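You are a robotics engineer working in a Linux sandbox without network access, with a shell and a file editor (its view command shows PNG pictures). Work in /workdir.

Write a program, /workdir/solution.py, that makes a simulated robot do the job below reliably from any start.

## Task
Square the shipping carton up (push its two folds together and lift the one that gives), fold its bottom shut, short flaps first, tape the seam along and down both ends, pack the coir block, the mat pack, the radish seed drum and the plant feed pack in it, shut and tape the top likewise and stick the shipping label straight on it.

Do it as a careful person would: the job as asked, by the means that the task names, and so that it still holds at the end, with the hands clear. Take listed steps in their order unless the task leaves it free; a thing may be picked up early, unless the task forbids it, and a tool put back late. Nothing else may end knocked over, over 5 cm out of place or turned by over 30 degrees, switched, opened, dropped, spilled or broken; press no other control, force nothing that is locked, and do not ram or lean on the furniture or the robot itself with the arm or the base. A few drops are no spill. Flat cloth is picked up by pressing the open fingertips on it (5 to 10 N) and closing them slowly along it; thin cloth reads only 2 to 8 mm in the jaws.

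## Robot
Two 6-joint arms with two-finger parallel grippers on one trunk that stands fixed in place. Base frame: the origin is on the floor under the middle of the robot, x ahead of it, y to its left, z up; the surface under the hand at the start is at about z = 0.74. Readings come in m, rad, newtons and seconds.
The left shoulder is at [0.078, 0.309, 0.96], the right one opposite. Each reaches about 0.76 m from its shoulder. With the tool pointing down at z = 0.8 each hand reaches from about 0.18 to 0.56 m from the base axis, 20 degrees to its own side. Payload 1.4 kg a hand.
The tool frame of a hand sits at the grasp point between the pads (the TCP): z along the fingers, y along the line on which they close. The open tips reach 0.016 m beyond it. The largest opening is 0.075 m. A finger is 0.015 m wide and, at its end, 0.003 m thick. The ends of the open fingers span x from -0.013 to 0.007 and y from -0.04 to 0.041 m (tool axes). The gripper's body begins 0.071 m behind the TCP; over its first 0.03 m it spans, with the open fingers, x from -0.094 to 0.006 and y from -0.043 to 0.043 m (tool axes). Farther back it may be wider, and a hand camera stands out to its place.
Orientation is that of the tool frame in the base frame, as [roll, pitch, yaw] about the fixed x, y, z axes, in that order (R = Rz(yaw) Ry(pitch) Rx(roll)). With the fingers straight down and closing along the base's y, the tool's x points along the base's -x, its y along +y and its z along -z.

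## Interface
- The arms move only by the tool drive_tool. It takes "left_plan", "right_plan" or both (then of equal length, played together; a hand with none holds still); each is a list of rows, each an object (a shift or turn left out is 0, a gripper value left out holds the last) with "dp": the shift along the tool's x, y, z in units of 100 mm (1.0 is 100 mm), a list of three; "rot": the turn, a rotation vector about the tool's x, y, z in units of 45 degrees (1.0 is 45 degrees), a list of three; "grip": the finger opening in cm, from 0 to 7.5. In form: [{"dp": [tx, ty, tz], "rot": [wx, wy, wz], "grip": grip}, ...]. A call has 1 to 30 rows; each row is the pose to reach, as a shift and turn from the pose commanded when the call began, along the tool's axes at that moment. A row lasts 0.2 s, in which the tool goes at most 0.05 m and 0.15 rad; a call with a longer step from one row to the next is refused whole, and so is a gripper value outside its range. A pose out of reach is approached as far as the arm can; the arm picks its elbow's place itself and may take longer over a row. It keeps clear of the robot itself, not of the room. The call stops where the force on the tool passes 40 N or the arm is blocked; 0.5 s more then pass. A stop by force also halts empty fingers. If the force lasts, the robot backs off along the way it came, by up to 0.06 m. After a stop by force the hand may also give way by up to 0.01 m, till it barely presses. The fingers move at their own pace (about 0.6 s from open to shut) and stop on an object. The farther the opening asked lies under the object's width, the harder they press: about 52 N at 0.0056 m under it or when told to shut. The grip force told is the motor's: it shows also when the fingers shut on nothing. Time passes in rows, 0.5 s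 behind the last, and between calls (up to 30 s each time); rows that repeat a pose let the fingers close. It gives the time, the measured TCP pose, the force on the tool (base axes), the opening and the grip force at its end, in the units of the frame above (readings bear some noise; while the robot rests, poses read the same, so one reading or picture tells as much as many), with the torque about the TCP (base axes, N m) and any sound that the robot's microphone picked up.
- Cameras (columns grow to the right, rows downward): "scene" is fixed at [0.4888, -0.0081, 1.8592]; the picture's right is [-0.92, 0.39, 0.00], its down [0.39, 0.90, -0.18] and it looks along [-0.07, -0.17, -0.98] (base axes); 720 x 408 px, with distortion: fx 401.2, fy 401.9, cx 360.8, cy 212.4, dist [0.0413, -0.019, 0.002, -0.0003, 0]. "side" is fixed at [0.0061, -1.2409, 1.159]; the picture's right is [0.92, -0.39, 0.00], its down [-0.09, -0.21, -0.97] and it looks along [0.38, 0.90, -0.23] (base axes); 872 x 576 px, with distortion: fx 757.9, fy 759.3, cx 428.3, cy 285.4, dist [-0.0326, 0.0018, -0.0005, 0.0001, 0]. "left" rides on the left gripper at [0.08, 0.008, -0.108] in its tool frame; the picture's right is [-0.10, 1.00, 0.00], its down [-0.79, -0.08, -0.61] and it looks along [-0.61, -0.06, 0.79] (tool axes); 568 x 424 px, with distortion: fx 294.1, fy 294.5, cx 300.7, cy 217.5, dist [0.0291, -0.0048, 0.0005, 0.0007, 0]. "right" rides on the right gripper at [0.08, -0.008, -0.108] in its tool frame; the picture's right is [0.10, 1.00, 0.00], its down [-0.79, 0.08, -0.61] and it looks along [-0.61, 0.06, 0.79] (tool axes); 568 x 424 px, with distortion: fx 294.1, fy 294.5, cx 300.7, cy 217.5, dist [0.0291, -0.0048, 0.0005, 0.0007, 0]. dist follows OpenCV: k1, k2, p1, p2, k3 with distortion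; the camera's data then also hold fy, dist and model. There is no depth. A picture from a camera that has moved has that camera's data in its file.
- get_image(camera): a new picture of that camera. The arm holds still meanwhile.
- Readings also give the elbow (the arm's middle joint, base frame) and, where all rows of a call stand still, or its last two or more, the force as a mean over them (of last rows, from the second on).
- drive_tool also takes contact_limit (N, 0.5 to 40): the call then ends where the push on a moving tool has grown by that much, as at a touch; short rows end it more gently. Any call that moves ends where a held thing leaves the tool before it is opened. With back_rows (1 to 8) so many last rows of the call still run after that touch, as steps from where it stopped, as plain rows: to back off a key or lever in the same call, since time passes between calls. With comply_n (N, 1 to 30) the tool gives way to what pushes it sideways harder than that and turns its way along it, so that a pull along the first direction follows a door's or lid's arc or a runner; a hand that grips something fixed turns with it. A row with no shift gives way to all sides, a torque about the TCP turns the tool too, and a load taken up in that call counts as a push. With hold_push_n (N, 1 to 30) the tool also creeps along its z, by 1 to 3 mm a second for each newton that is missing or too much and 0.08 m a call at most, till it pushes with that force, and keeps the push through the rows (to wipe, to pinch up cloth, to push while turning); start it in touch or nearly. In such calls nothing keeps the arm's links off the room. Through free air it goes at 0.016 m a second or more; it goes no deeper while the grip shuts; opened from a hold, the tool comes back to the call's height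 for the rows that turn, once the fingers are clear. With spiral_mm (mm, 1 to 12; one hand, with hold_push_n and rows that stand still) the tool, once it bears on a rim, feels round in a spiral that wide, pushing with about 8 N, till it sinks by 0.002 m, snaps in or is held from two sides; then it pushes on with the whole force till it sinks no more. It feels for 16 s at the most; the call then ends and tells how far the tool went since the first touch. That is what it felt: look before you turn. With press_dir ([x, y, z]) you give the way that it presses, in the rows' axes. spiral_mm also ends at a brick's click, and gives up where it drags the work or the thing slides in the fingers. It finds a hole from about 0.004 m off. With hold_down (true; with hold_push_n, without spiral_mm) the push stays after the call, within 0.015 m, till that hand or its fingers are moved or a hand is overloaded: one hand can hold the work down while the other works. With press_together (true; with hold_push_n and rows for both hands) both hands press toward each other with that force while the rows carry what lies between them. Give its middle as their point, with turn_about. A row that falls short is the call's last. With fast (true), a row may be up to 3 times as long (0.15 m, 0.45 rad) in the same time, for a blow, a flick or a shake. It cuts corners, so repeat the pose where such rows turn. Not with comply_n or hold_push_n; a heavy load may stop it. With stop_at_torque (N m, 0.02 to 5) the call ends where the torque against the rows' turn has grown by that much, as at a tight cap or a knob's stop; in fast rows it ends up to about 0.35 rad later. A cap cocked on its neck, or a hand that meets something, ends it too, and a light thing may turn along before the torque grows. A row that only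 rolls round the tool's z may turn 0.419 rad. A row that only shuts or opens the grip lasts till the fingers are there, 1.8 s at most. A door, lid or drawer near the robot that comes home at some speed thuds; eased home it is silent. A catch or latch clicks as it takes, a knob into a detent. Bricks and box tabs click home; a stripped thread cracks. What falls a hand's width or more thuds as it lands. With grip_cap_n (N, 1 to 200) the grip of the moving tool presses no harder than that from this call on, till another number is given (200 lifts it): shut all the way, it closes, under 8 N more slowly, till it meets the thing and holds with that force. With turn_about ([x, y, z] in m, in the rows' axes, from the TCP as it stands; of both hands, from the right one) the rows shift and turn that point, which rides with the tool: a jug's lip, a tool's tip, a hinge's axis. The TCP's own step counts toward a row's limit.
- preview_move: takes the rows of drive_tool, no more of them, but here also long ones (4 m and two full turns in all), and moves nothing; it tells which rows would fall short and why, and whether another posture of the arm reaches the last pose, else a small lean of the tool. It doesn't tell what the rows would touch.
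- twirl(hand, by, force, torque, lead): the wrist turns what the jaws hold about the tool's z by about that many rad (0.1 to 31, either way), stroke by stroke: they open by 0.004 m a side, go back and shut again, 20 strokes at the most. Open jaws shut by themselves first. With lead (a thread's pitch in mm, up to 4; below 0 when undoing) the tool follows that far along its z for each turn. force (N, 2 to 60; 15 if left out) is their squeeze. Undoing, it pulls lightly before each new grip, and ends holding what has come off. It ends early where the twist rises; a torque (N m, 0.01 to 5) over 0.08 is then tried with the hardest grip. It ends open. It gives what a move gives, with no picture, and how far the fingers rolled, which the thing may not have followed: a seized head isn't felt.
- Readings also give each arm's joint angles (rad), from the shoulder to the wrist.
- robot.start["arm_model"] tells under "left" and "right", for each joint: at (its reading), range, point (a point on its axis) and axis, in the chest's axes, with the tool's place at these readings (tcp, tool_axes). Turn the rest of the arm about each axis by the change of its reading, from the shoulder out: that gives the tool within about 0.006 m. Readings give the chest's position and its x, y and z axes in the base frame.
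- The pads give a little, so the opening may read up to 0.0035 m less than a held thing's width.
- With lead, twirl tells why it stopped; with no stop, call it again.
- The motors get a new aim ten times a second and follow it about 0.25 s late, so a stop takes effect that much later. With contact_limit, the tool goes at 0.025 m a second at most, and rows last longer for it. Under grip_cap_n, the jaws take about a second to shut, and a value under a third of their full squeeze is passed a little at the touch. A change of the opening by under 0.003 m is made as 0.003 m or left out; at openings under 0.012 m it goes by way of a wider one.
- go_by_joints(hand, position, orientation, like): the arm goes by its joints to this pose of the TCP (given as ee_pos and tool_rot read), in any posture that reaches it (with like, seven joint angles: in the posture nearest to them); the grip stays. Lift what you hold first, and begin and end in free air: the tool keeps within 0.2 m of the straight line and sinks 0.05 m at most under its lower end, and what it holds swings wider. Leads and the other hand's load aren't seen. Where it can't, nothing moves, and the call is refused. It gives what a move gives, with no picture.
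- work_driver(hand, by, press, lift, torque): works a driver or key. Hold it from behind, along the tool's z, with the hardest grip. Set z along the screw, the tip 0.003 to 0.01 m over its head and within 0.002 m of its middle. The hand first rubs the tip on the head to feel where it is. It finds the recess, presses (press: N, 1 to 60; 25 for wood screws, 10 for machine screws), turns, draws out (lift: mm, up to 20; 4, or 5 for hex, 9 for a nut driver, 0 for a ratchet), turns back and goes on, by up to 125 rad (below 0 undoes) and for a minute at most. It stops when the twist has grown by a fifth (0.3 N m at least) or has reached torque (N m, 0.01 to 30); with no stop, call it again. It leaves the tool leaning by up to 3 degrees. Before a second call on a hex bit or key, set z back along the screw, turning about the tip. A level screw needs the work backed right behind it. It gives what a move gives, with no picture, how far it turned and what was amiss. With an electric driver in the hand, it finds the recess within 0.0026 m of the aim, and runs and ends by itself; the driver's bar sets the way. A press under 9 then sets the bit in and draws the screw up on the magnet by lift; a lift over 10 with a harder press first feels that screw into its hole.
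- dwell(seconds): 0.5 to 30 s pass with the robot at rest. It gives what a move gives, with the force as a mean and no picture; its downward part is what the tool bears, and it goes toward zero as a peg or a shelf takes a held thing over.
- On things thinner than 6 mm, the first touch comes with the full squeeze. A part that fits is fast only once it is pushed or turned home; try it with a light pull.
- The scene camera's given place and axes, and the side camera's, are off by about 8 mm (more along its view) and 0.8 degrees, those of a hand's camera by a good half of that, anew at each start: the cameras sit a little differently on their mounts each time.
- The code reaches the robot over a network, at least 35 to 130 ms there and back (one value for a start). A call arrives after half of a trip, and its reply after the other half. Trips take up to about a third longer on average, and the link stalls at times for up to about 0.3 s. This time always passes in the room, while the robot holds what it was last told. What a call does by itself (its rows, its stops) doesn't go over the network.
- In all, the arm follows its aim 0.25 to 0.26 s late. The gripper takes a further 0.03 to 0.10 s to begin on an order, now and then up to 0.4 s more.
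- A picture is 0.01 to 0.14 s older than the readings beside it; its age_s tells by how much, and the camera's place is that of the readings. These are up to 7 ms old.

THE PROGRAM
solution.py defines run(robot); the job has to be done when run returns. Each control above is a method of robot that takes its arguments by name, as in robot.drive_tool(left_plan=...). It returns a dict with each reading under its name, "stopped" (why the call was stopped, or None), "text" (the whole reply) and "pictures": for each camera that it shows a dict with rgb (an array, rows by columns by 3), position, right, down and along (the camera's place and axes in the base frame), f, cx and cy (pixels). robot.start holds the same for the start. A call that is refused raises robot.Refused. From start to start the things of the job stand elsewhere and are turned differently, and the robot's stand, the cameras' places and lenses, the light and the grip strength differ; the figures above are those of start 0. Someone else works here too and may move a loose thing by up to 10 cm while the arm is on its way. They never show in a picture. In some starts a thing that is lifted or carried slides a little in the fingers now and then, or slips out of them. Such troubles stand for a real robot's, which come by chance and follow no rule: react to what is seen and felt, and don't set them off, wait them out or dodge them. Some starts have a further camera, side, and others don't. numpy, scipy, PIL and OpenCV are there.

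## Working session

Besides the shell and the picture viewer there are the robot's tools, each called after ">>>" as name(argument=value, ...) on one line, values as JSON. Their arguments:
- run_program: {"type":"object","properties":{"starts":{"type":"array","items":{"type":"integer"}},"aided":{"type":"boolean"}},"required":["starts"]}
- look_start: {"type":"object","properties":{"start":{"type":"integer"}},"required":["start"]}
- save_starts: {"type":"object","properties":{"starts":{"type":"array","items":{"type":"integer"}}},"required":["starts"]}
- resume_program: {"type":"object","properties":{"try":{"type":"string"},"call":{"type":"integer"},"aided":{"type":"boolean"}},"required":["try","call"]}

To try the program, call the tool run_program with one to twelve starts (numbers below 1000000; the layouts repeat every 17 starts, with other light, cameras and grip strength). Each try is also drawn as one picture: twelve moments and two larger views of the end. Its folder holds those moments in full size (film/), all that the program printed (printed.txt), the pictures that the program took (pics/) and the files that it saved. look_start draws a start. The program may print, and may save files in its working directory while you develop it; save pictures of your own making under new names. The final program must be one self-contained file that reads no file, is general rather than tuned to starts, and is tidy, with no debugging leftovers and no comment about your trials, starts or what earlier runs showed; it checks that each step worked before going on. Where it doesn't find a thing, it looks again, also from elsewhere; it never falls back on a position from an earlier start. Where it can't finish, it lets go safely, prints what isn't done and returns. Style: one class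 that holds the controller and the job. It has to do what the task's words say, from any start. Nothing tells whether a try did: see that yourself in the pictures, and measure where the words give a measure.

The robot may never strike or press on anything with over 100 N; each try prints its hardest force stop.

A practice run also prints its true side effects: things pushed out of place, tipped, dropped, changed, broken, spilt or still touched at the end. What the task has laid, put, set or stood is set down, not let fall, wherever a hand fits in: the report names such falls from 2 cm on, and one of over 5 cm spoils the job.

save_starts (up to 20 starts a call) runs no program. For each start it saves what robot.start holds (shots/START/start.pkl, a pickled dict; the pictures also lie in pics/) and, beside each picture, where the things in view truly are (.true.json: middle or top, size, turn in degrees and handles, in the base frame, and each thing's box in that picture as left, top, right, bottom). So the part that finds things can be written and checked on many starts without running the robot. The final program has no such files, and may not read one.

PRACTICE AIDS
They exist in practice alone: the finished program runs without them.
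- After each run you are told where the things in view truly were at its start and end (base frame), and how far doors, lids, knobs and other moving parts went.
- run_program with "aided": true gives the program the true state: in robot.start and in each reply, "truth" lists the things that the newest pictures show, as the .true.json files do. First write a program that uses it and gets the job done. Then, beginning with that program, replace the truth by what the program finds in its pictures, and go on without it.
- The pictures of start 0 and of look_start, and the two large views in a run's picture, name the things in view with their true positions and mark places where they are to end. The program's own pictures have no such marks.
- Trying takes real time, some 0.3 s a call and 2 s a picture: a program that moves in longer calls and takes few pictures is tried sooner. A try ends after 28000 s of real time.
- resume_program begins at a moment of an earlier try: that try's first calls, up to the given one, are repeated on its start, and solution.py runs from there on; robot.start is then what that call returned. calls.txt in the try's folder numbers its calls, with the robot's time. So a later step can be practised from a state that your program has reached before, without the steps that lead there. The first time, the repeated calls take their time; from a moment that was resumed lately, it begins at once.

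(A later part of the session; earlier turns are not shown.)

```bash
cd /workdir; ./S 103_start68 | cut -c1-150 | grep -v "guesses\|   carton\|confirm 0" | head -44; grep "spot gun" runs/103_start68/log.txt | cut -c1-60 | tr -s ' ' | tr '\n' ';' | cut -c1-2200
```

```text
   calibrated 0.857
   =81
   work [0.425, -0.06] -22.0 1.66 0.124 0.009 0.009 {'c': (0.029, 88, '425,-60,868'), 'r': 'lr tumble:1479', 'a': 'lr fold_pair:1514', 'g': 'lr tumble
   squaring [0.43, -0.24, 0.747] -90.0 0.531 0.265 0.17 0.016 0.098 {'g': 'l carry_carton:1434', 'a': 'lr lay_out:1314', 'r': 'l carry_carton:1443', '
>> moving the plant feed pack aside
   confirm plan 1.00/1.0 err 0,1,5 -1
   =102
   squaring [0.43, -0.24, 0.748] -90.0 0.524 0.262 0.17 0.016 0.098 {'g': 'l carry_carton:1434', 'a': 'r lay_out:1312', 'r': 'l carry_carton:1443', 'c
>> moving the coir block aside
   confirm coir 1.00/1.0 err 3,2,1 1
   =125
   squaring [0.43, -0.24, 0.748] -90.0 0.525 0.262 0.17 0.016 0.098 {'g': 'l carry_carton:1434', 'a': 'r lay_out:1312', 'r': 'l carry_carton:1443', 'c
>> pushing the mat pack nearer
   confirm mat  1.00/1.0 err -6,3,2 -0
   =144
   squaring [0.43, -0.24, 0.748] -90.0 0.521 0.261 0.17 0.016 0.098 {'g': 'l carry_carton:1434', 'a': 'lr lay_out:1314', 'r': 'l carry_carton:1443', '
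>> pushing the mat pack nearer
   confirm mat  1.00/1.0 err -6,3,2 -1
   =163
   squaring [0.43, -0.24, 0.749] -90.0 0.523 0.261 0.17 0.016 0.098 {'g': 'l carry_carton:1434', 'a': 'lr lay_out:1314', 'r': 'l carry_carton:1443', '
>> pushing the mat pack nearer
   confirm mat  1.00/1.0 err -6,4,2 1
   =182
   squaring [0.43, -0.24, 0.749] -90.0 0.524 0.262 0.17 0.016 0.098 {'g': 'l carry_carton:1434', 'a': 'r lay_out:1312', 'r': 'l carry_carton:1443', 'c
>> pushing the mat pack nearer
   confirm mat  1.00/1.0 err -6,3,1 2
   =201
   squaring [0.43, -0.24, 0.749] -90.0 0.523 0.262 0.17 0.016 0.098 {'g': 'l carry_carton:1434', 'a': 'r lay_out:1312', 'r': 'l carry_carton:1443', 'c
>> pushing the mat pack nearer
   confirm mat  1.00/1.0 err -6,3,2 -0
   =220
   squaring [0.46, -0.28, 0.749] -90.0 0.749 0.374 0.196 0.025 0.02 {'g': 'l carry_carton:1434', 'a': 'l lay_out:1312', 'r': 'lr lay_out:1317', 'c': (
>> moving the mat pack aside
   confirm mat  0.94/1.0 err -4,4,7 0
   =241
   squaring [0.43, -0.24, 0.747] -90.0 0.519 0.259 0.17 0.016 0.098 {'g': 'l carry_carton:1434', 'a': 'r lay_out:1312', 'r': 'l carry_carton:1443', 'c
>> laying the tape gun ready
   confirm None
   =262
   squaring [0.43, -0.24, 0.748] -90.0 0.522 0.261 0.17 0.016 0.098 {'g': 'l carry_carton:1434', 'a': 'r lay_out:1312', 'r': 'l carry_carton:1443', 'c
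>> sliding the carton
   =280
   squaring [0.439, -0.23, 0.748] -88.022 0.0 -1.5 0.17 0.018 0.141 {'g': 'l carry_carton:1434', 'a': 'l carry_carton:1441', 'r': 'l carry_carton:1443
>> squaring the carton
 spot gun 0.85/1.0 at 435,-510 1; spot gun 0.86/1.0 err 7,3,5 1; spot gun 0.49/0.2 NO err 110,11,5 -161; spot gun 0.49/0.2 NO err 110,11,5 -161; spot gun 0.65/0.7 NO err 7,7,5 -1; spot gun 0.49/0.2 NO err 110,11,5 -161; spot gun 0.49/0.2 NO err 109,16,5 -172; spot gun 0.49/0.2 NO err 109,15,5 -172; spot gun 0.49/0.3 NO err 109,17,5 -173; spot gun 0.64/0.7 NO err 9,7,5 -1; spot gun 0.65/0.7 NO err 8,7,5 -1; spot gun 0.49/0.2 NO err 111,8,5 -158; spot gun 0.49/0.3 NO err 106,20,5 180; spot gun 0.66/0.7 NO err 9,6,5 -0; spot gun 0.67/0.7 NO err 11,4,5 1; spot gun 0.67/0.7 NO err 11,4,5 1; spot gun 0.65/0.7 NO err 7,8,5 -2; spot gun 0.65/0.7 NO err 7,9,5 -2; spot gun 0.95/1.0 err 11,1,5 1; spot gun 0.64/0.8 NO err 13,1,5 -0; spot gun 0.64/0.8 NO err 13,1,5 -0; spot gun 0.50/0.4 NO err 14,-2,5 1; spot gun 0.48/0.1 NO err 106,31,5 152; spot gun 0.55/0.3 NO err 8,0,5 -180; spot gun 0.59/1.0 NO err 13,1,5 -1; spot gun 0.60/1.0 NO err 12,1,5 -1; spot gun 0.60/1.0 NO err 12,1,5 -1; spot gun 0.59/1.0 NO err 12,1,5 -1; spot gun 0.59/1.0 NO err 12,1,5 -1; spot gun 0.59/1.0 NO err 13,1,5 -1; spot gun 0.59/1.0 NO err 13,1,5 -1; spot gun 0.58/1.0 NO err 13,1,5 -1; spot gun 0.58/1.0 NO err 13,1,5 -1; spot gun 0.55/0.3 NO err 8,0,5 180; spot gun 0.55/0.3 NO err 8,0,5 180; spot gun 0.59/1.0 NO err 7,-4,5 1; spot gun 0.60/1.0 NO err 13,1,5 -1; spot gun 0.60/1.0 NO err 13,1,5 -1; spot gun 0.60/1.0 NO err 13,1,5 -1; spot gun 0.83/1.0 err 11,0,5 0; spot gun 0.63/1.0 NO err 7,-3,5 1; spot gun 0.59/1.0 NO err 13,0,5 0; spot gun 0.59/1.0 NO err 13,0,5 0; spot gun 0.60/1.0 NO err 13,0,5 -0; spot gun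 0.60/1.0 NO err 13,0,5 -0; spot gun 0.60/1.0 NO err 16,-1,5 2; spot gun 0.59/1.0 NO err 13,0,5 -0; spot gun 0.59/1.0 NO err 13,0,5 -0; spot gun 0.55/0.3 NO err 6,0,5 -179; spot gun 0.82/1.0 err 10,0,5 1; spot gun 0.62/1.0 NO err 6,-3,5 0; spot gun 0.55/0.3 NO err 8,0,5 180; spot gun 0.55/0.3 NO err 8,0,5 180; spot gun 0.56/1.0 NO err 13,1,5 -0; spot gun 0.56/1.0 NO err 13,1,5 -0; spot gun 0.55/0.3 NO err 7,0,5 -180; spot gun 0.57/1.0 NO err 13,0,5 -0; spot gun 0.55/0.3 NO err 8,0,5 180; spot gun 0.55/0.3 NO err 8,0,5 180; spot gun 0.57/1.0 NO err 13,1,5 -0; spot gun 0.57/1.0 NO err 13,1,5 -0; 
```

```bash
cd /workdir; for s in 58 67; do grep -B3 "TROUBLE" runs/103_start$s/log.txt | cut -c1-150; done; sed -n 1,48p src/25_looks.py
```

```text
      box b:0,0,5,5 t:1,0,0,0 w91 [0.389, 0.017, 0.765] y-76 t10
      box b:0,0,5,5 t:1,0,0,0 w91 [0.389, 0.017, 0.763] y-76 t9
   confirm 0.61/259 at 386,17,831 y-75 w91 1,1,9,-2 3,2,0,0 err 9,1,-8 max 20
TROUBLE the carton has moved carry_carton:1435 confirm:1280
--
 354 649s R 441,-507,836 e-2,3,-3 r1 F0,0,4 g59
   confirm None
   spot gun 0.72/1.0 NO err 6,-1,0 2
TROUBLE the gun is not where it was tape:2155 take_gun:1607 confirm:1290
 337 636s R 519,-451,833 e-2,1,-1 r0 F-9,6,0 g61
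   confirm None
   spot gun 0.91/0.9 err 5,1,2 -0
TROUBLE the gun has moved tape:2155 take_gun:1607 confirm:1292
--
 670 1195s R 519,-459,833 e-2,-1,-1 r0 F-9,5,0 g61
   confirm None
   spot gun 0.96/1.0 err 5,3,2 -0
TROUBLE the gun has moved tape:2155 take_gun:1607 confirm:1292


# A pixel has a colour if all its terms are positive; light, red and blue are its tints relative to the table's.
COLOURS = {"table": lambda light, red, blue: (light + 0.7, 0.22 - light, 0.14 - abs(red), 0.16 - abs(blue - 0.03)),
           "white": lambda light, red, blue: (light - 0.15, 0.22 - abs(red - 0.1), 0.25 - abs(blue - 0.05)),
           "dark": lambda light, red, blue: (-0.3 - light, 0.35 - abs(red - 0.15), blue + 0.1),
           "card": lambda light, red, blue: (red - blue - 0.28, red - 0.1, light + 1.6),
           "brown": lambda light, red, blue: (-0.05 - light, red - blue - 0.25, red - 0.1),
           "red": lambda light, red, blue: (red - 0.4, blue - 0.05, red - blue - 0.15),
           "yellow": lambda light, red, blue: (light + 0.6, red - blue - 0.35, -0.15 - blue - 1.3 * red, red + 0.1),
           "green": lambda light, red, blue: (-light, -0.09 - red, 0.1 - blue),
           "orange": lambda light, red, blue: (light + 0.8, red - 0.2, red - blue - 0.5)}


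def rim(length, width, *heights, at=0.0):
    steps = np.linspace(-0.5, 0.5, 7)
    return vec(*[(at + a * length, b * width, z) for a, b, z in product(steps, steps, heights) if max(abs(a), abs(b)) == 0.5])


def circle(radius, z, middle=ZERO):
    return middle + radius * rot(Z, np.arange(0, 360, 15))[..., 0] + z * Z


def on_easel(length, width):
    return rim(length, width, 0.004) @ rot(Y, -55).T + vec(0.095, 0, 0.132)


# For each kind of thing, the colours that points on it show; a minus means any other colour.
LOOKS = {
    "leaflet": [("white", np.vstack([on_easel(0.28, 0.38), on_easel(0.318, 0.412)])), ("-white", on_easel(0.345, 0.44))],
    "carton": [("card", np.vstack([rim(0.2, 0.14, 0), rim(0.33, 0.23, 0), rim(0.357, 0.25, 0)])),
               ("-card", np.vstack([rim(0.372, 0.264, 0), rim(0.39, 0.28, 0)]))],
    "table": [("table", np.vstack([rim(*TABLE * part - 0.01, 0) for part in (0.6, 0.9, 1)])),
              ("-table", np.vstack([rim(*TABLE + more, 0) for more in (0.01, 0.06)]))],
    "feeder": [("white", rim(0.102, 0.071, 0.075, at=-0.03)), ("-white", rim(0.114, 0.083, 0.075, at=-0.03)),
               ("dark", rim(0.112, 0.114, 0.075)[7:]), ("white", rim(0.03, 0.04, 0.075, at=-0.015))],
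    "gun": [("green", rim(0.112, 0.016, 0.012, -0.012)), ("green", circle(0.028, 0.029, ROLL)), ("orange", circle(0.042, 0.025, ROLL))],
    "coir block": [("brown", rim(0.081, 0.048, 0.004, 0.031)), ("white", rim(0.054, 0.033, 0.032))],
    "mat pack": [("white", rim(0.09, 0.038, 0.028)), ("white green", rim(0.091, 0.046, 0.003, 0.028)),
                 ("-white dark", rim(0.108, 0.064, 0.028))],
    "radish seed drum": [("red", np.vstack([circle(0.012, 0.044), circle(0.023, 0.044)])), ("-red", circle(0.03, 0.04))],
    "plant feed pack": [("yellow", rim(0.033, 0.033, 0.042)), ("yellow orange", rim(0.037, 0.037, 0.003, 0.041)),
                        ("-yellow", rim(0.048, 0.048, 0.042))]}


SURE = {"leaflet": 0.5, "carton": 0.72, "table": 0.45, "feeder": 0.72, "gun": 0.72,
        "coir block": 0.66, "mat pack": 0.66, "radish seed drum": 0.72, "plant feed pack": 0.66}
```

```bash
cd /workdir; ./Q 103_start68 "pushing the mat" | head -12;  grep "steer" runs/103_start68/log.txt | cut -c1-100; grep -E "spot gun|^>>|TROUBLE" runs/103_start67/log.txt | cut -c1-44 | tr -s ' ' | sed 's/spot gun//' | tr '\n' ';' | cut -c1-1900
```

```text
>> pushing the mat pack nearer
   steer 70.841 .441 -.01 [.613,-.053,.741] -116.885
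126 L 607,38,827 e-5,3,-2 r1 F-9,4,2 g73
   confirm mat  1.00/1.0 err -6,3,2 -0
NEAR push_nearer:1914 {'l:feed': -11}
130 L 606,-14,818 e-3,0,-11 r1 F10,-8,-4 g73
131 L 340,-6,917 e1,-2,-1 r0 F7,-5,1 g0
132 R 355,-276,889 e-1,1,-1 r0 F6,-3,-1 g0
   carton .93/413 at 421,-141,748 y-88 w2 0,0,0,0 0,0,0,0 err 2,2,5 max 6
138 L 131,552,1019 e0,-2,0 r0 F2,4,4 g0
139 R 118,-569,1033 e-1,2,2 r0 F2,-4,4 g0
141 L 477,67,951 e-2,1,-1 r1 F-11,7,-5 g0
   steer 70.841 0.441 -0.01 [0.613, -0.053, 0.741] -116.885
   steer 69.78 0.437 -0.008 [0.613, -0.054, 0.741] -115.701
   steer 69.427 0.432 -0.008 [0.613, -0.054, 0.741] -116.617
   steer 68.845 0.436 -0.007 [0.612, -0.055, 0.741] -117.044
   steer 67.907 0.423 -0.006 [0.613, -0.056, 0.741] -116.446
  1.02/1.0 at 479,-456 21;  1.02/1.0 err 6,4,2 -0;>> moving the plant feed pack aside;  0.84/0.8 err 12,-7,2 6;>> moving the radish seed drum aside;  0.84/0.8 err 12,-7,2 6;>> laying the tape gun ready;  0.97/1.0 err 2,-1,2 2;  0.90/0.9 err 4,1,2 0;>> sliding the carton;  0.77/0.8 err 11,-3,2 2;>> moving the mat pack aside;  0.79/0.8 err 8,-2,2 3;>> squaring the carton;  0.88/0.8 err 8,3,2 -1;>> standing the carton bottom up at -90 degr;  0.94/1.0 err 7,1,2 1;>> standing the carton bottom up at -90 degr;  0.98/1.0 err 3,4,2 0;>> folding the bottom's short flaps;  0.89/0.9 err 3,5,2 -0;>> standing the carton bottom up at -24 degr;  0.98/1.0 err 3,3,2 1;>> folding the bottom's long flaps;  0.78/0.8 err 8,28,2 -11;>> taping the bottom;  0.91/0.9 err 5,1,2 -0;TROUBLE the gun has moved tape:2155 take_gun;  0.79/0.7 NO err 2,24,2 -10;  0.79/0.7 NO err 2,25,2 -10;>> taping the bottom;  0.95/1.0 err 4,-1,2 1;  0.78/0.7 NO err 3,26,2 -11;  0.78/0.7 NO err 3,26,2 -11;>> tipping the carton onto its end;  0.78/0.7 err 4,25,2 -11;>> tipping the carton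 onto its bottom;  0.68/0.6 NO err 59,-73,2 43;  0.71/0.6 NO err 42,-55,2 31;>> standing the carton top up at -90 degrees;  0.81/0.8 err 10,3,2 -0;>> packing the mat pack;  0.83/0.8 err 10,1,2 2;>> packing the coir block;  0.83/0.8 err 3,5,2 -0;>> packing the radish seed drum;  0.84/0.8 err 11,4,2 -0;>> packing the plant feed pack;  0.84/0.8 err 10,5,2 -1;>> folding the top's short flaps;  0.81/0.8 err 10,5,2 -1;>> standing the carton top up at -24 degrees;  0.70/0.5 NO err 45,-56,2 32;  0.69/0.5 NO err 53,-68,2 38;>> folding the top's long flaps;  0.70/0.5 NO err 54,-66,2 38;  0.70/0.5 NO err 54,-66,2 38;>> taping the top;  0.96/1.0 err 5,3,2 -0;TROUBLE the gun has moved tape:2155 take_gun;  0.80/0.8 err 2,9,2 -2;>> taping the top;  0.95/1.0 err 4,1,2 1;  0.82/0.8 err 3,8,2 -1;>> putting the tape gun back;  0.93/1.0 err 3,0,2 2;  0.8
```

```bash
cd /workdir; cat src/70_tape.py; cat src/78_label.py
```

```text
    # ------------------------------------------------------------ taping

    def take_gun(self, grasp, skew=0):
        def way_to(gun):
            return Way(gun.p + gun.R @ grasp.p, gun.R @ rot(Z, skew) @ grasp.R)

        self.travel(right=self.raised("right", way_to(self.things["gun"])._replace(grip=0.06), 0.06))
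        gun = self.confirm("gun", "right")
        self.move(0.06, right=way_to(gun))
        self.grasp("right", "gun", grasp, 0.022)
        self.gun_home = self.gun_home or gun
        self.bear_gun(grasp)
        self.move(0.08, right=self.raised("right", way_to(gun), 0.05))

    def bear_gun(self, grasp):
        arm = self.arms["right"]
        arm.held = np.c_[(GUN_BALLS[:, :3] - grasp.p) @ grasp.R, GUN_BALLS[:, 3]]
        arm.weight, arm.weight_at, arm.contact = 4.6, (vec(0.11, 0.015, 0) - grasp.p) @ grasp.R, (ROLLER - grasp.p) @ grasp.R

    def plain_grasp(self, place):
        """A grasp of the gun's handle that serves where it lies and at a place. Closing askew, the pads turn the gun square."""
        gun = self.things["gun"]
        tilt, flip, skew, along = grid(range(-20, 66, 5), (0, 180), range(-30, 31, 10), (0.015, -0.02))
        holds, turns = leaning(flip, tilt, flip), np.stack([gun.R @ rot(Z, skew), [place.R] * len(skew)], 1)
        p = vec(gun.p, place.p) + along[:, None, None] * vec(gun.R[:, 0], place.R[:, 0])
        best = self.rate("right", p, turns @ holds[:, None], 0.06, (tilt / 50) ** 2 + np.abs(skew) / 5 + 3 * (along < 0) + flip / 90,
                         ("table",), ("gun", "arm", *GOODS), [solid(gun)[1:], solid(place)[1:]], 0.012, 0.2)[0]
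        return changed(best, place=place, hold=Way(along[best.index] * X, holds[best.index]), skew=skew[best.index])

    def plan_parking(self):
        """A place for the gun, clear of the work, where the hand can take it from the roller's side. It may lie there already.

        While the carton lies and needs much room, a place farther off will do for the time being.
        """
        gun = self.things["gun"]
        self.zones.pop("gun", None)
        x, y, yaw = grid(np.arange(0.1, 0.7, 0.02), np.arange(-0.8, -0.2, 0.02), range(-40, 120, 10))
        spots, turns = np.vstack([gun.p, np.c_[x, y, 0 * x + gun.p[2]]]), np.vstack([[gun.R], rot(Z, yaw)])

        def plan(choice):
            grasp, some = choice
            q, room = true_inverse(spots[some] + turns[some] @ grasp.p, turns[some] @ grasp.R, "right", self.arms["right"].error)
            keep = np.flatnonzero((room > 0.06) & (q[:, 5] > -0.5))
            p, R = spots[keep], turns[keep]
            centres = p[:, None] + GUN_BALLS[:, :3] @ np.swapaxes(R, 1, 2)
            gap = np.min([self.free_room(centres, ("gun", *GOODS)), self.zone_gap(centres), self.zone_gap(centres - 0.02 * Z)], 0)
            gap = (gap - GUN_BALLS[:, 3]).min(1)
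            crowd = sum((norm(centres - self.things[name].p) < 0.1).any(1) for name in GOODS if name in self.things)
            moves = 4 * (keep > 0) + 5.5 * (grasp is not WORKING_GRASP) + 3 * norm(p - gun.p + 0.1 * (R - gun.R)[..., 0])
            best = self.rate("right", (p + R @ grasp.p)[:, None], (R @ grasp.R)[:, None], 0.06,
                             6 * np.maximum(1 - gap / 0.025, 0) ** 2 + 0.3 * crowd + moves, ("table",), ("gun", "carton", "arm", *GOODS))[0]
            log('   park', grasp is WORKING_GRASP, keep[best.index] > 0, p[best.index], heading(R[best.index, :, 0]), gap[best.index], best.cost, best.room, best.gap)
            return changed(best, place=changed(gun, p=p[best.index], R=R[best.index]) if keep[best.index] else gun)

        choices = [(WORKING_GRASP, slice(1)), (WORKING_GRASP, slice(None)), (Way(0.015 * X, leaning(0, 40, 0)), slice(None))]
        place = cheapest(plan, choices[:2 + ("squaring" in self.zones)], 5).place
        self.zones["gun"] = Record(boxes=solid(place), balls=vec(*[(*at.p + 0.03 * at.R[:, 0], 0.04) for at in (gun, place)]))
        return place

    def shift_gun(self, place):
        """Lays the gun down at a place or, if no one grasp will do for that, as nearly so as one will."""
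        gun = self.things["gun"]
        stops = [changed(place, p=place.p + part * (gun.p - place.p), R=rot(Z, turn) @ place.R)
                 for turn, part in product(sorted(range(-165, 181, 15), key=abs), (0, 0.3, 0.6))]
        stops = [stop for stop in stops if min(self.free_room(stop.p + GUN_BALLS[:, :3] @ stop.R.T, ("gun",)) - GUN_BALLS[:, 3]) > 0.012]
        best = cheapest(self.plain_grasp, [place] + stops, 12)
        log('   shift gun', best.place is place, best.place.p, heading(best.place.R[:, 0]), best.hold.R[:, 2], best.skew, best.cost, best.room, best.gap)
        self.take_gun(best.hold, best.skew)
        self.put_down("right", best.place)

    def gun_at(self, point, lean, push=ZERO):
        """The hand's pose that has the roller's axis at a point in the lid's axes and the handle leaning ahead."""
        lid = self.lid()
        R = lid.R @ rot(Y, -lean) @ np.column_stack([-Z, X, -Y]) @ WORKING_GRASP.R
        return Way(lid.at(*point) - self.roller_arm(R, lid.R @ push), R, None, lid.R @ push)

    def guide_gun(self, speed, *ways):
        """Moves the gun, while the left hand holds the carton down and pushes it back against the roller."""
        hold = self.aim("left")
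        self.move(speed, right=list(ways), left=[hold._replace(push=vec(*-0.45 * way.push[:2], hold.push[2])) for way in ways])

    def roller_arm(self, R, push):
        """From the tool to the roller. The gun yields in the fingers as it pushes."""
        arm = R @ self.arms["right"].contact
        return arm - np.cross(np.cross(arm, push), arm) / GRASP_STIFFNESS

    def roller(self):
        lid, pose = self.lid(), self.pose("right")
        return (pose.p + self.roller_arm(pose.R, self.arms["right"].push) - lid.p) @ lid.R

    def correct_roller(self, error):
        """Notes that the roller lies so far, in the lid's axes, from where the grasp should have put it."""
        self.arms["right"].contact = self.arms["right"].contact + self.lid().R @ error @ self.pose("right").R

    def sight_roller(self):
        """Shows the roller to the left hand's camera, which looks along the seam, to learn where it truly is."""
        if self.rehearsal:
            return
        empty, lid = self.look("left"), self.lid()
        self.travel(right=self.gun_at((0.145, 0, 0.06), 12))
        self.settle("right")
        change = np.subtract(*(tints(cv2.GaussianBlur(view.rgb, (3, 3), 0.8)) for view in (self.look("left"), empty)))
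        y, z = np.mgrid[-60:61, -50:26] / 1000
        pixels = project(empty, lid.p + (self.roller() + np.dstack([0 * y, y, z])) @ lid.R.T)
        roller = np.pad(np.ones((51, 10)), ((8, 8), (9, 0)))
        new = sample(np.minimum(norm(change * np.float32((0.8, 2, 2))), 1) * empty.open, pixels)
        score = cv2.filter2D(new, -1, roller / roller.sum() - (1 - roller) / (1 - roller).sum())
        error = vec(0, y.flat[score.argmax()], z.flat[score.argmax()] + ROLLER_RADIUS)
        log('   check roller', error, score.max())
        if score.max() < 0.3 or norm(error) > 0.035:
            raise Trouble("the roller is not where it should be")
        self.correct_roller(error)

    def roller_miss(self, at, trust=0.004):
        """How far the pressing roller is from a point of its track. It rests on the card, so a miss in that way is an error of the readings."""
        point, _, inward, _ = tape_track(at)
        if not self.rehearsal:
            self.correct_roller(np.clip((point - self.roller()) @ inward, -trust, trust) * inward)
        miss = point - self.roller()
        if abs(miss @ inward) > 0.015:
            raise Trouble("the roller has left its track")
        return miss - (miss @ inward) * inward

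    def land_roller(self, start, at):
        """Lifts the roller and sets it down lightly elsewhere on its track. Pressed round a corner, the soft arm would jump off."""
        point, _, inward, lean = tape_track(at)
        self.guide_gun(0.06, *[self.gun_at(p - 0.011 * way, leans) for p, _, way, leans in map(tape_track, np.linspace(start, at, 6))])
        for _ in range(3):
            miss = point - self.roller()
            log('   hover', miss)
            if norm(miss - (miss @ inward) * inward) < 0.004:
                break
            self.settle("right")
        self.guide_gun(0.04, self.gun_at(point + 0.008 * inward, lean, 1.8 * inward))
        log('   landed', self.roller())
        self.roller_miss(at, 0.01)

    def roll_tape(self, at, until):
        """Presses the roller along a straight part of its track; harder, if the tape is not heard to unroll. Tells all that was heard."""
        def press(target):
            nonlocal extra
            point, ahead, inward, lean = tape_track(target)
            self.guide_gun(0.05, self.gun_at(point, lean, (target > at) * 0.7 * ahead + (self.tape_force - 1.5 * inward[2]) * inward + extra))
            miss = self.roller_miss(target)
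            extra = np.clip(extra + vec(35, 70, 70) * miss, -4, 4)
            log('   roll', target, self.roller(), extra.round(1), mm((self.arms['right'].contact @ WORKING_GRASP.R.T + WORKING_GRASP.p - ROLLER)), self.heard)
            return target - max(0, miss @ ahead - 0.004)

        extra, laid, heard, self.heard = ZERO, at, "", ""
        press(at)
        for _ in range(16):
            heard, self.heard = heard + self.heard, ""
            at = press(min(at + np.clip((until - at) / 2, 0.014, 0.024), until))
            if "rip" in self.heard or self.tape_force > 9 or self.rehearsal:
                laid = at
            if at > laid + 0.021:
                self.tape_force, at = self.tape_force + 1, press(laid)
            elif at > until - 0.003:
                return heard + self.heard
        raise Trouble("the tape gun does not move on")

    def lift_off(self, hand, height=0.03):
        aim = self.aim(hand)
        self.move(0.06, **{hand: [Way(aim.p, aim.R), Way(aim.p + height * Z, aim.R)]})

    def tape_seam(self):
        """Lays a strip up the far wall, along the seam and down the near wall, and cuts it by leaning the gun back.

        Tells whether the strip was heard to unroll without tearing on the way.
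        """
        lid = self.lid()
        R = leaning(lid.yaw - 90, 45, lid.yaw + 90)
        ways = [by_tip(lid.at(0, 0.058, 0.03), R, 0.07), by_tip(lid.at(0, 0.058, 0.004), R, 0.07, -20 * Z)]
        above, aside = map(self.easer("left", ways, range(-20, 21, 5), range(-10, 41, 10)), ways)
        self.move(0.08, right=self.gun_at((0.1, 0, 0.04), 0))
        self.land_roller(-0.085, -0.085)
        self.land_roller(-0.085, -0.172)
        heard = [self.roll_tape(-0.172, -0.136).replace("snap", "", 1)]
        self.land_roller(-0.136, -0.091)
        heard.append(self.roll_tape(-0.091, -0.04))
        self.lift_off("left", 0.02)
        self.travel(left=above)
        self.move(0.05, left=aside)
        heard.append(self.roll_tape(-0.04, 0.091))
        self.land_roller(0.091, 0.143)
        heard.append(self.roll_tape(0.145, 0.161))
        for last in (0.171, 0.181):
            if self.roll_tape(last - 0.01, last):
                break
        whole = all("rip" in sounds and "snap" not in sounds for sounds in heard)
        end, self.heard = tape_track(last)[0], ""
        for lean in (38, 30, 22, 14, 5, -5):
            blade = max(0, 0.023 * cos(lean) - 0.012 * sin(lean) - ROLLER_RADIUS)
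            self.guide_gun(0.05, self.gun_at(end - blade * X, lean, 3 * X - Z))
            if self.rehearsal or "snap" in self.heard:
                break
        self.move(0.06, right=[self.gun_at(point, lean) for point in (end, end - 0.03 * X, (-0.15, 0, 0.05))])
        self.lift_off("left")
        log('   check tape', whole, lean, self.tape_force, *heard)
        return whole

    # ------------------------------------------------------------ the label

    @staticmethod
    def peel_poses(middle, R, bend, azimuth, flip):
        """Tool poses that pinch the end of a flat label, bent up by bend, and peel it off."""
        bend, azimuth, flip = (np.reshape(a, (-1, 1)) for a in (bend, azimuth, flip))
        chord = (bend + 10 * cos(bend)) * vec(0.03, 0.19, 0.4, 0.7, 1, 1)
        span = LABEL[0] - vec(0.013, 0.015, 0.015, 0.014, 0.013, 0.013)
        tip = np.stack([LABEL[0] / 2 - span * cos(chord), -np.clip(azimuth / 1600, -0.025, 0.025) + 0 * chord,
                        span * sin(chord) + vec(0, 0, 0, 0, 0, 0.04)], -1)
        tool = R @ rot(Y, bend + 0 * chord) @ rot(Z, azimuth) @ np.column_stack([Y, Z, X]) @ rot(Z, flip)
        return middle + tip @ R.T - tool @ TIP, tool

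    def label_plans(self, place):
        """Grasps that serve both at the feeder and on the carton. The fingers come from above or along their own line."""
        feeder, lid, (bend, back) = self.things["feeder"], self.lid(), grid(range(20, 66, 5), (0.015, 0))
        for hand, azimuth, flip in product(SIDE, range(-70, 71, 10), (0, 180)):
            cost = ((bend - 35) / 25) ** 2 + (azimuth / 60) ** 2 - back / 0.03
            p, R = self.peel_poses(feeder.p + feeder.R @ vec(-0.026, 0, FEEDER[2]), feeder.R, bend, azimuth, flip)
            above = p[:, 0] + np.where(back[:, None], 0.035 * Z - back[:, None] * feeder.R[:, 0], -0.04 * R[:, 0, :, 2])
            with suppress(Trouble):
                take = self.rate(hand, np.hstack([above[:, None], p]), np.hstack([R[:, :1], R]), 0.055, cost, ("feeder",), ("arm",))[0]
                put = self.rate(hand, *self.peel_poses(place + 0.01 * lid.R[:, 0], lid.R, bend, azimuth, flip), 0.02, cost, ("carton",), ("arm",))[0]
                yield Record(cost=take.cost + put.cost, gap=take.gap, hand=hand, place=place, take=take.ways, put=put.ways,
                             opening=min(0.04 / sin(bend[take.index]), 0.065) if back[take.index] else 0.025 + 0.026 * sin(bend[take.index]))

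    def press_pose(self, hand, points):
        """Poses of two fingertips that press on points of the lid."""
        way, tilt, flip = (a[:, None] for a in grid(range(-120, 121, 15), range(0, 61, 10), (0, 180)))
        R = self.lid().R @ leaning(way, tilt + np.zeros(len(points)), way + flip)
        return self.rate(hand, points + 0.003 * Z - R @ TIP, R, 0.036, (sin(way) ** 2 + (tilt / 40) ** 2)[:, 0], ("carton",))[0].ways

    def nudge_feeder(self):
        """Pushes the feeder a little outward, by the straight edges of the open fingers, to make room for the hand."""
        self.hunt("feeder")
        feeder = self.things["feeder"]
        hand, out = self.nearer_hand(feeder.p), feeder.R[:, 1] * np.sign(feeder.R[:, 1] @ feeder.p)
        above, beside, touch = (by_tip(feeder.p - away * out + height * Z, leaning(heading(out), 10, heading(-out)), 0.075)
                                for away, height in ((0.087, 0.1), (0.082, 0.025), (0.067, 0.025)))
        self.travel(**{hand: above})
        self.move(0.05, **{hand: [beside, touch]})
        self.nudged, self.missed = True, "feeder"
        for force in np.arange(0, 26, 1.3):
            self.move(0.03, **{hand: touch._replace(p=touch.p + 0.03 * out, push=force * out)})
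            if (self.pose(hand).p - touch.p) @ out > 0.033:
                break
        self.move(0.05, **{hand: [touch, above]})

    def stick_label(self):
        plans = sorted(self.label_plans(self.lid().at(0, 0.02, CARD / 2)), key=lambda plan: plan.cost)
        if not self.nudged and not any(plan.gap > 0.003 for plan in plans):
            return self.nudge_feeder()
        best = cheapest(lambda plan: self.rehearse(Packer.lay_label, plan, plan.cost), plans[self.tries["sticking the label on"] // 3:][:8])
        log('   label', best.choice.hand, best.choice.cost, best.cost, best.room, best.gap, best.apart, best.choice.opening, best.why)
        self.lay_label(best.choice)

    def lay_label(self, plan):
        """One hand peels the label off and rolls it onto the carton; the other holds it there and presses it on."""
        lid, feeder, place = self.lid(), self.things["feeder"], plan.place
        hand, other, (above, first, second, *peel) = plan.hand, OTHER[plan.hand], plan.take
        self.stow(other)
        self.travel(**{hand: above._replace(grip=plan.opening)})
        self.confirm("feeder", hand)
        self.move(0.04, **{hand: first})
        self.settle(hand)
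        self.set_grip(hand, 0.68 * plan.opening)
        self.move(0.04, **{hand: second._replace(grip=0.012)})
        self.set_grip(hand, 0)
        self.move(0.04, **{hand: peel})
        self.peeled = True
        loose = feeder.p + feeder.R @ vec(0.02, 0, FEEDER[2] + 0.06)
        self.arms[hand].held = np.r_[(loose - peel[-1].p) @ peel[-1].R, 0.045][None]
        self.travel(**{hand: plan.put[-1]})
        self.settle(hand)
        self.move(0.03, **{hand: plan.put[-2:0:-1]})
        self.arms[hand].held = np.zeros((0, 4))
        above, way = self.press_pose(other, place + 0.03 * lid.R[:, 0] + vec(0.03, 0)[:, None] * Z)
        self.travel(**{other: above._replace(grip=0.036)})
        self.move(0.05, **{other: [way, way._replace(push=-10 * Z)]})
        self.set_grip(hand, 0.015)
        self.shift(hand, -0.04 * lid.R[:, 0], 0.03)
        self.stow(hand)
        self.lift_off(other, 0.015)
        dabs = self.press_pose(other, place + np.linspace(0.05, -0.05, 9)[:, None] * lid.R[:, 0])
        self.travel(**{other: dabs[0]._replace(p=dabs[0].p + 0.015 * Z)})
        self.move(0.07, **{other: [Way(way.p + up * Z, way.R, None, -force * Z) for way in dabs
                                   for up, force in ((0.01, 0), (0, 0), (0, 9), (0, 0), (0.01, 0))]})
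        self.lift_off(other)

    def find_label(self, views):
        """The label, if it lies on the lid."""
        lid = self.lid()
        found = search(views, [("white", rim(*LABEL - 0.006, 0)), ("-white", rim(*LABEL + 0.01, 0))], lid.p[2] + CARD / 2,
                       lambda p: norm(p - lid.p) < 0.08)
        log('   check label', found.score, found.score and ((found.p - lid.p) @ lid.R).round(3), found.score and wrap(heading(found.R[:, 0]) - lid.yaw, 180))
        return found if found.score > 0.76 else None
```

```bash
cd /workdir; python3 - <<'E'
from ed import *
sub('norm(found.p - known.p) < leeway):','norm(found.p - known.p) < leeway + 0.15 * (1 - found.seen)):',1)
sub('def steering(self, name, hand, risk, sense, tilt, steps):','def steering(self, name, risk, hand, sense, tilt, steps):',1)
put('plan_push','''    def plan_push(self, name):
        """How to push one of the goods nearer, if it lies too far off for a sure pinch and pushing promises better."""
        place, pinching = self.things[name].p, 30
        hands = {self.nearer_hand(place + aside * Y) for aside in (-0.04, 0.04)}
        with suppress(Trouble):
            pinching = cheapest(lambda hand: self.pinch(hand, name), hands).cost
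            pinching += self.tries[f"moving the {name} aside"] - 0.3 * self.tries[f"pushing the {name} nearer"]
        with suppress(Trouble):
            if self.reach_to(place) > 0.62 and pinching > 3.5:
                return cheapest(lambda way: self.steering(name, pinching, *way), product(hands, (1, -1), (81, 77, 72, 66, 60, 54), (14, 10, 7)))
        return None
''')
E
./mk -; cat off.py | head -40; grep -n "def cheapest" -A18 src/*.py | cut -d- -f3-
```

```text
"""offline helpers: from off import *"""
import glob,os,json,sys
os.chdir('/workdir')
exec(compile(''.join(open(f).read() for f in sorted(glob.glob('src/[0-8]*.py')))+open('dev.py').read(),'/workdir/lib.py','exec'))
os.system('rm -f v/a.png; cat src/[0-8]*.py dev.py > lib.py')
np.set_printoptions(precision=3,suppress=True,linewidth=200)
def log(*a): QUIET or print(*[np.round(x,3).tolist() if isinstance(x,(np.ndarray,float)) else x for x in a])
def load(f):
    v,st=pickle.loads(zlib.decompress(open(f,'rb').read())); s=Packer.__new__(Packer); vars(s).update(st)
    for a in s.arms.values(): a.error=np.r_[a.error,0][:13]
    v.open=v.open.astype(np.float32); v.tints=relative_tints(v,s.table_z); v.maps={}; v.nearness=0*v.open; up(s); v.warmth=warmth(v.rgb); s.rehearsal=None
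    return s,v
def views(d,cam=''): return sorted(glob.glob(f'runs/{d}/view*{cam}.pk'))
def shot(n):
    return Packer(Record(start=pickle.load(open(f'shots/{n}/start.pkl','rb'))))
def truth(n): return {t['name']:t for f in glob.glob(f'shots/{n}/pics/*.true.json') for t in json.load(open(f))['things']}
def mont(ims,cols,w,out='v/a.png'):
    ims=[cv2.resize(i,(w,int(i.shape[0]*w/i.shape[1])),interpolation=cv2.INTER_AREA if w<i.shape[1] else cv2.INTER_CUBIC) for i in ims]; h=max(i.shape[0] for i in ims)
    ims=[np.pad(i,((0,h-i.shape[0]),(0,0),(0,0))) for i in ims]; ims+=[ims[0]*0]*(-len(ims)%cols)
    cv2.imwrite(out,np.vstack([np.hstack(ims[i:i+cols]) for i in range(0,len(ims),cols)])[...,::-1])
def masked(v):
    im=v.rgb.copy(); cv2.drawContours(im,cv2.findContours(v.open.astype(np.uint8),cv2.RETR_LIST,cv2.CHAIN_APPROX_NONE)[0],-1,(0,255,255),1); return im
def dots(im,P,col=(255,0,0),r=1):
    for p in np.reshape(P,(-1,2)): cv2.circle(im,np.round(p*16).astype(int).tolist(),int(r*16),col,-1,cv2.LINE_AA,4)
    return im
def text(im,t): cv2.putText(im,str(t),(4,22),0,0.7,(255,255,0),2); return im
def scene(n):
    """a Dev controller for a layout, filled from truth, arms stowed"""
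    s=shot(n); s.__class__=Dev; T={k.replace('shipping carton ',''):t for k,t in truth(n).items()}
    s.robot=Record(T=T,fake=True); s.things={k:true_thing(T,k) for k in LOOKS if true_thing(T,k)}; s.table_z=min(t['foot_top_z'][0] for t in T.values() if 'foot_top_z' in t)
    for h in SIDE: s.arms[h].q=vec(-75*DEG,-.35,2,.9,np.pi/2,0)
    return s
SCENES=pickle.load(open('scenes.pk','rb'))
def full(n):
    s=shot(n); s.table_z,th=SCENES[n]; s.things=dict(th); s.table=s.things.pop('table')
    for h in SIDE: s.arms[h].q=vec(-75*DEG,-.35,2,.9,np.pi/2,0)
    return s
def mark(r,n):
    _,name,st,T=pickle.loads(zlib.decompress(open(glob.glob(f'runs/{r}*/mark_{n}.pk')[0],'rb').read())); s=Packer.__new__(Packer); vars(s).update(st); s.T=T; up(s); return s
def marks(r):
src/10_shapes.py:73:def cheapest(plan, choices, enough=0):
    """The cheapest of the plans that can be made for the choices, or the first one that is cheap enough."""
    plans, fault = [], Trouble("there is no room")
    for choice in choices:
        try:
            plans.append(plan(choice))
        except Trouble as trouble:
            fault = trouble
        if plans and plans[-1].cost < enough:
            break
    if not plans:
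        raise fault
    return min(plans, key=lambda made: made.cost)
```

```bash
cd /workdir; export OMP_NUM_THREADS=1; python3 - <<'E' 2>&1 | tail -12 | cut -c1-200
from off import *
for n in (125,220):
    s=mark('103_start68',n); s.rehearsal=None; print(s.things['mat pack'].p, heading(s.things['mat pack'].R[:,0]), s.reach_to(s.things['mat pack'].p))
    for h in SIDE:
        try: b=s.pinch(h,'mat pack'); print(h,b.cost,b.gap,b.room)
        except Trouble as t: print(h,t)
    p=s.plan_push('mat pack'); print(p and (p.hand,p.cost,p.gap,p.place.p))
E
```

```text
[0.629 0.005 0.741] -97.68473432347389 0.6409537576308748
left 20.423677132750303 -0.006961870970348068 0.0819207263180266
right 3.2952604550601565 0.022588323880776248 0.13051903461665515
None
[ 0.614 -0.05   0.741] 67.73783772009595 0.607910766310276
left 25.61758302751102 -0.010894021629436583 0.13017353436614698
right 1.2510267446926415 0.028095510456029003 0.1967957142876431
None
```

```bash
cd /workdir; sed -i 's/hands = {self.nearer_hand(place + aside \* Y) for aside in (-0.04, 0.04)}/hands = sorted({self.nearer_hand(place + aside * Y) for aside in (-0.04, 0.04)})/' src/75_goods.py; for d in runs/08[78]_* runs/09[4789]_* runs/103_*; do [ -f $d/printed.txt ] && grep "^While" $d/printed.txt | sed -E 's/: a move was cut short: stopped in row [0-9]+//; s/; the commanded.*//; s/ at -?[0-9]+ degrees//; s/(coir block|mat pack|radish seed drum|plant feed pack)/G/g' | cut -c1-110 | sort -u; done | sort | uniq -c | sort -rn | head -50; ls -d runs/08[78]_* runs/09[4789]_* runs/103_* | wc -l
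```

```text
      8 While moving the G aside: the G is not where it was.
      7 While packing the G: the G has moved.
      6 While moving the G aside: the G has moved.
      5 While taping the bottom: the gun is not where it was.
      5 While moving the G aside: the G is not in the fingers.
      4 While sticking the label on: a move was cut short: left hand out of reach, approached as far as the arm can.
      4 While packing the G: the G is not where it was.
      4 While packing the G: the G is not in the fingers.
      4 While moving the G aside: the right hand cannot reach that far.
      4 While moving the G aside (right hand): the held thing left the tool
      4 While moving the G aside (left hand): the held thing left the tool
      3 While taping the bottom (right hand): the held thing left the tool
      3 While packing the G (right hand): the held thing left the tool
      3 While looking at the carton: the carton is not to be made out.
      3 While laying the tape gun ready: the gun is not where it was.
      2 While taping the top: the gun is not where it was.
      2 While taping the top: the gun has moved.
      2 While taping the top (right hand): the held thing left the tool
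      2 While taping the bottom: the gun has moved.
      2 While standing the carton bottom up: the flap is not in the fingers.
      2 While standing the carton bottom up: the carton has moved.
      2 While squaring the carton: the fingers have missed the fold.
      2 While squaring the carton (left hand): the force on the tool passed its limit at 40 N (the readings are from a
      2 While packing the G (left hand): the held thing left the tool
      2 While laying the tape gun ready: no pose of the right hand reaches there.
      1 While taping the bottom: the right hand cannot reach that far.
      1 While taping the bottom: no pose of the left hand reaches there.
      1 While sticking the label on: the feeder has moved.
      1 While standing the carton top up: the flap is not in the fingers.
      1 While standing the carton top up: the carton has moved.
      1 While setting the carton straight: no pose of the right hand reaches there.
      1 While putting the tape gun back (right hand): the held thing left the tool
      1 While packing the G: the hand does not get down into the carton.
      1 While packing the G: the carton has moved.
      1 While moving the G aside: the left hand cannot reach that far.
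      1 While moving the G aside (right hand): the force on the tool passed its limit at 40 N (the readings are from a
      1 While moving the G aside (right hand): the arm was blocked
      1 While looking for the G: the G is nowhere to be seen.
      1 While looking at the carton: a move was cut short: right hand out of reach, approached as far as the arm can.
      1 While looking at the carton (right hand): the arm was blocked
      1 While laying the tape gun ready: the gun has moved.
      1 While laying the tape gun ready (right hand): the held thing left the tool
      1 While folding the top's short flaps: a hand has lost its flap.
      1 While folding the bottom's long flaps: a hand has lost its flap.
      1 While folding the bottom's long flaps (left hand): the held thing left the tool
      1 While clearing the hands (right hand): the arm was blocked
79
```

```bash
cd /workdir; ./mk -; export OMP_NUM_THREADS=1; ./dry.py 6 2>&1 | tail -2 | cut -c1-200; rm -rf old/src106; cp -r src old/src106
```

```text
The carton is packed, taped and labelled.
6 444 29 steps DONE real 504 cpu 490 clock 911.4
```

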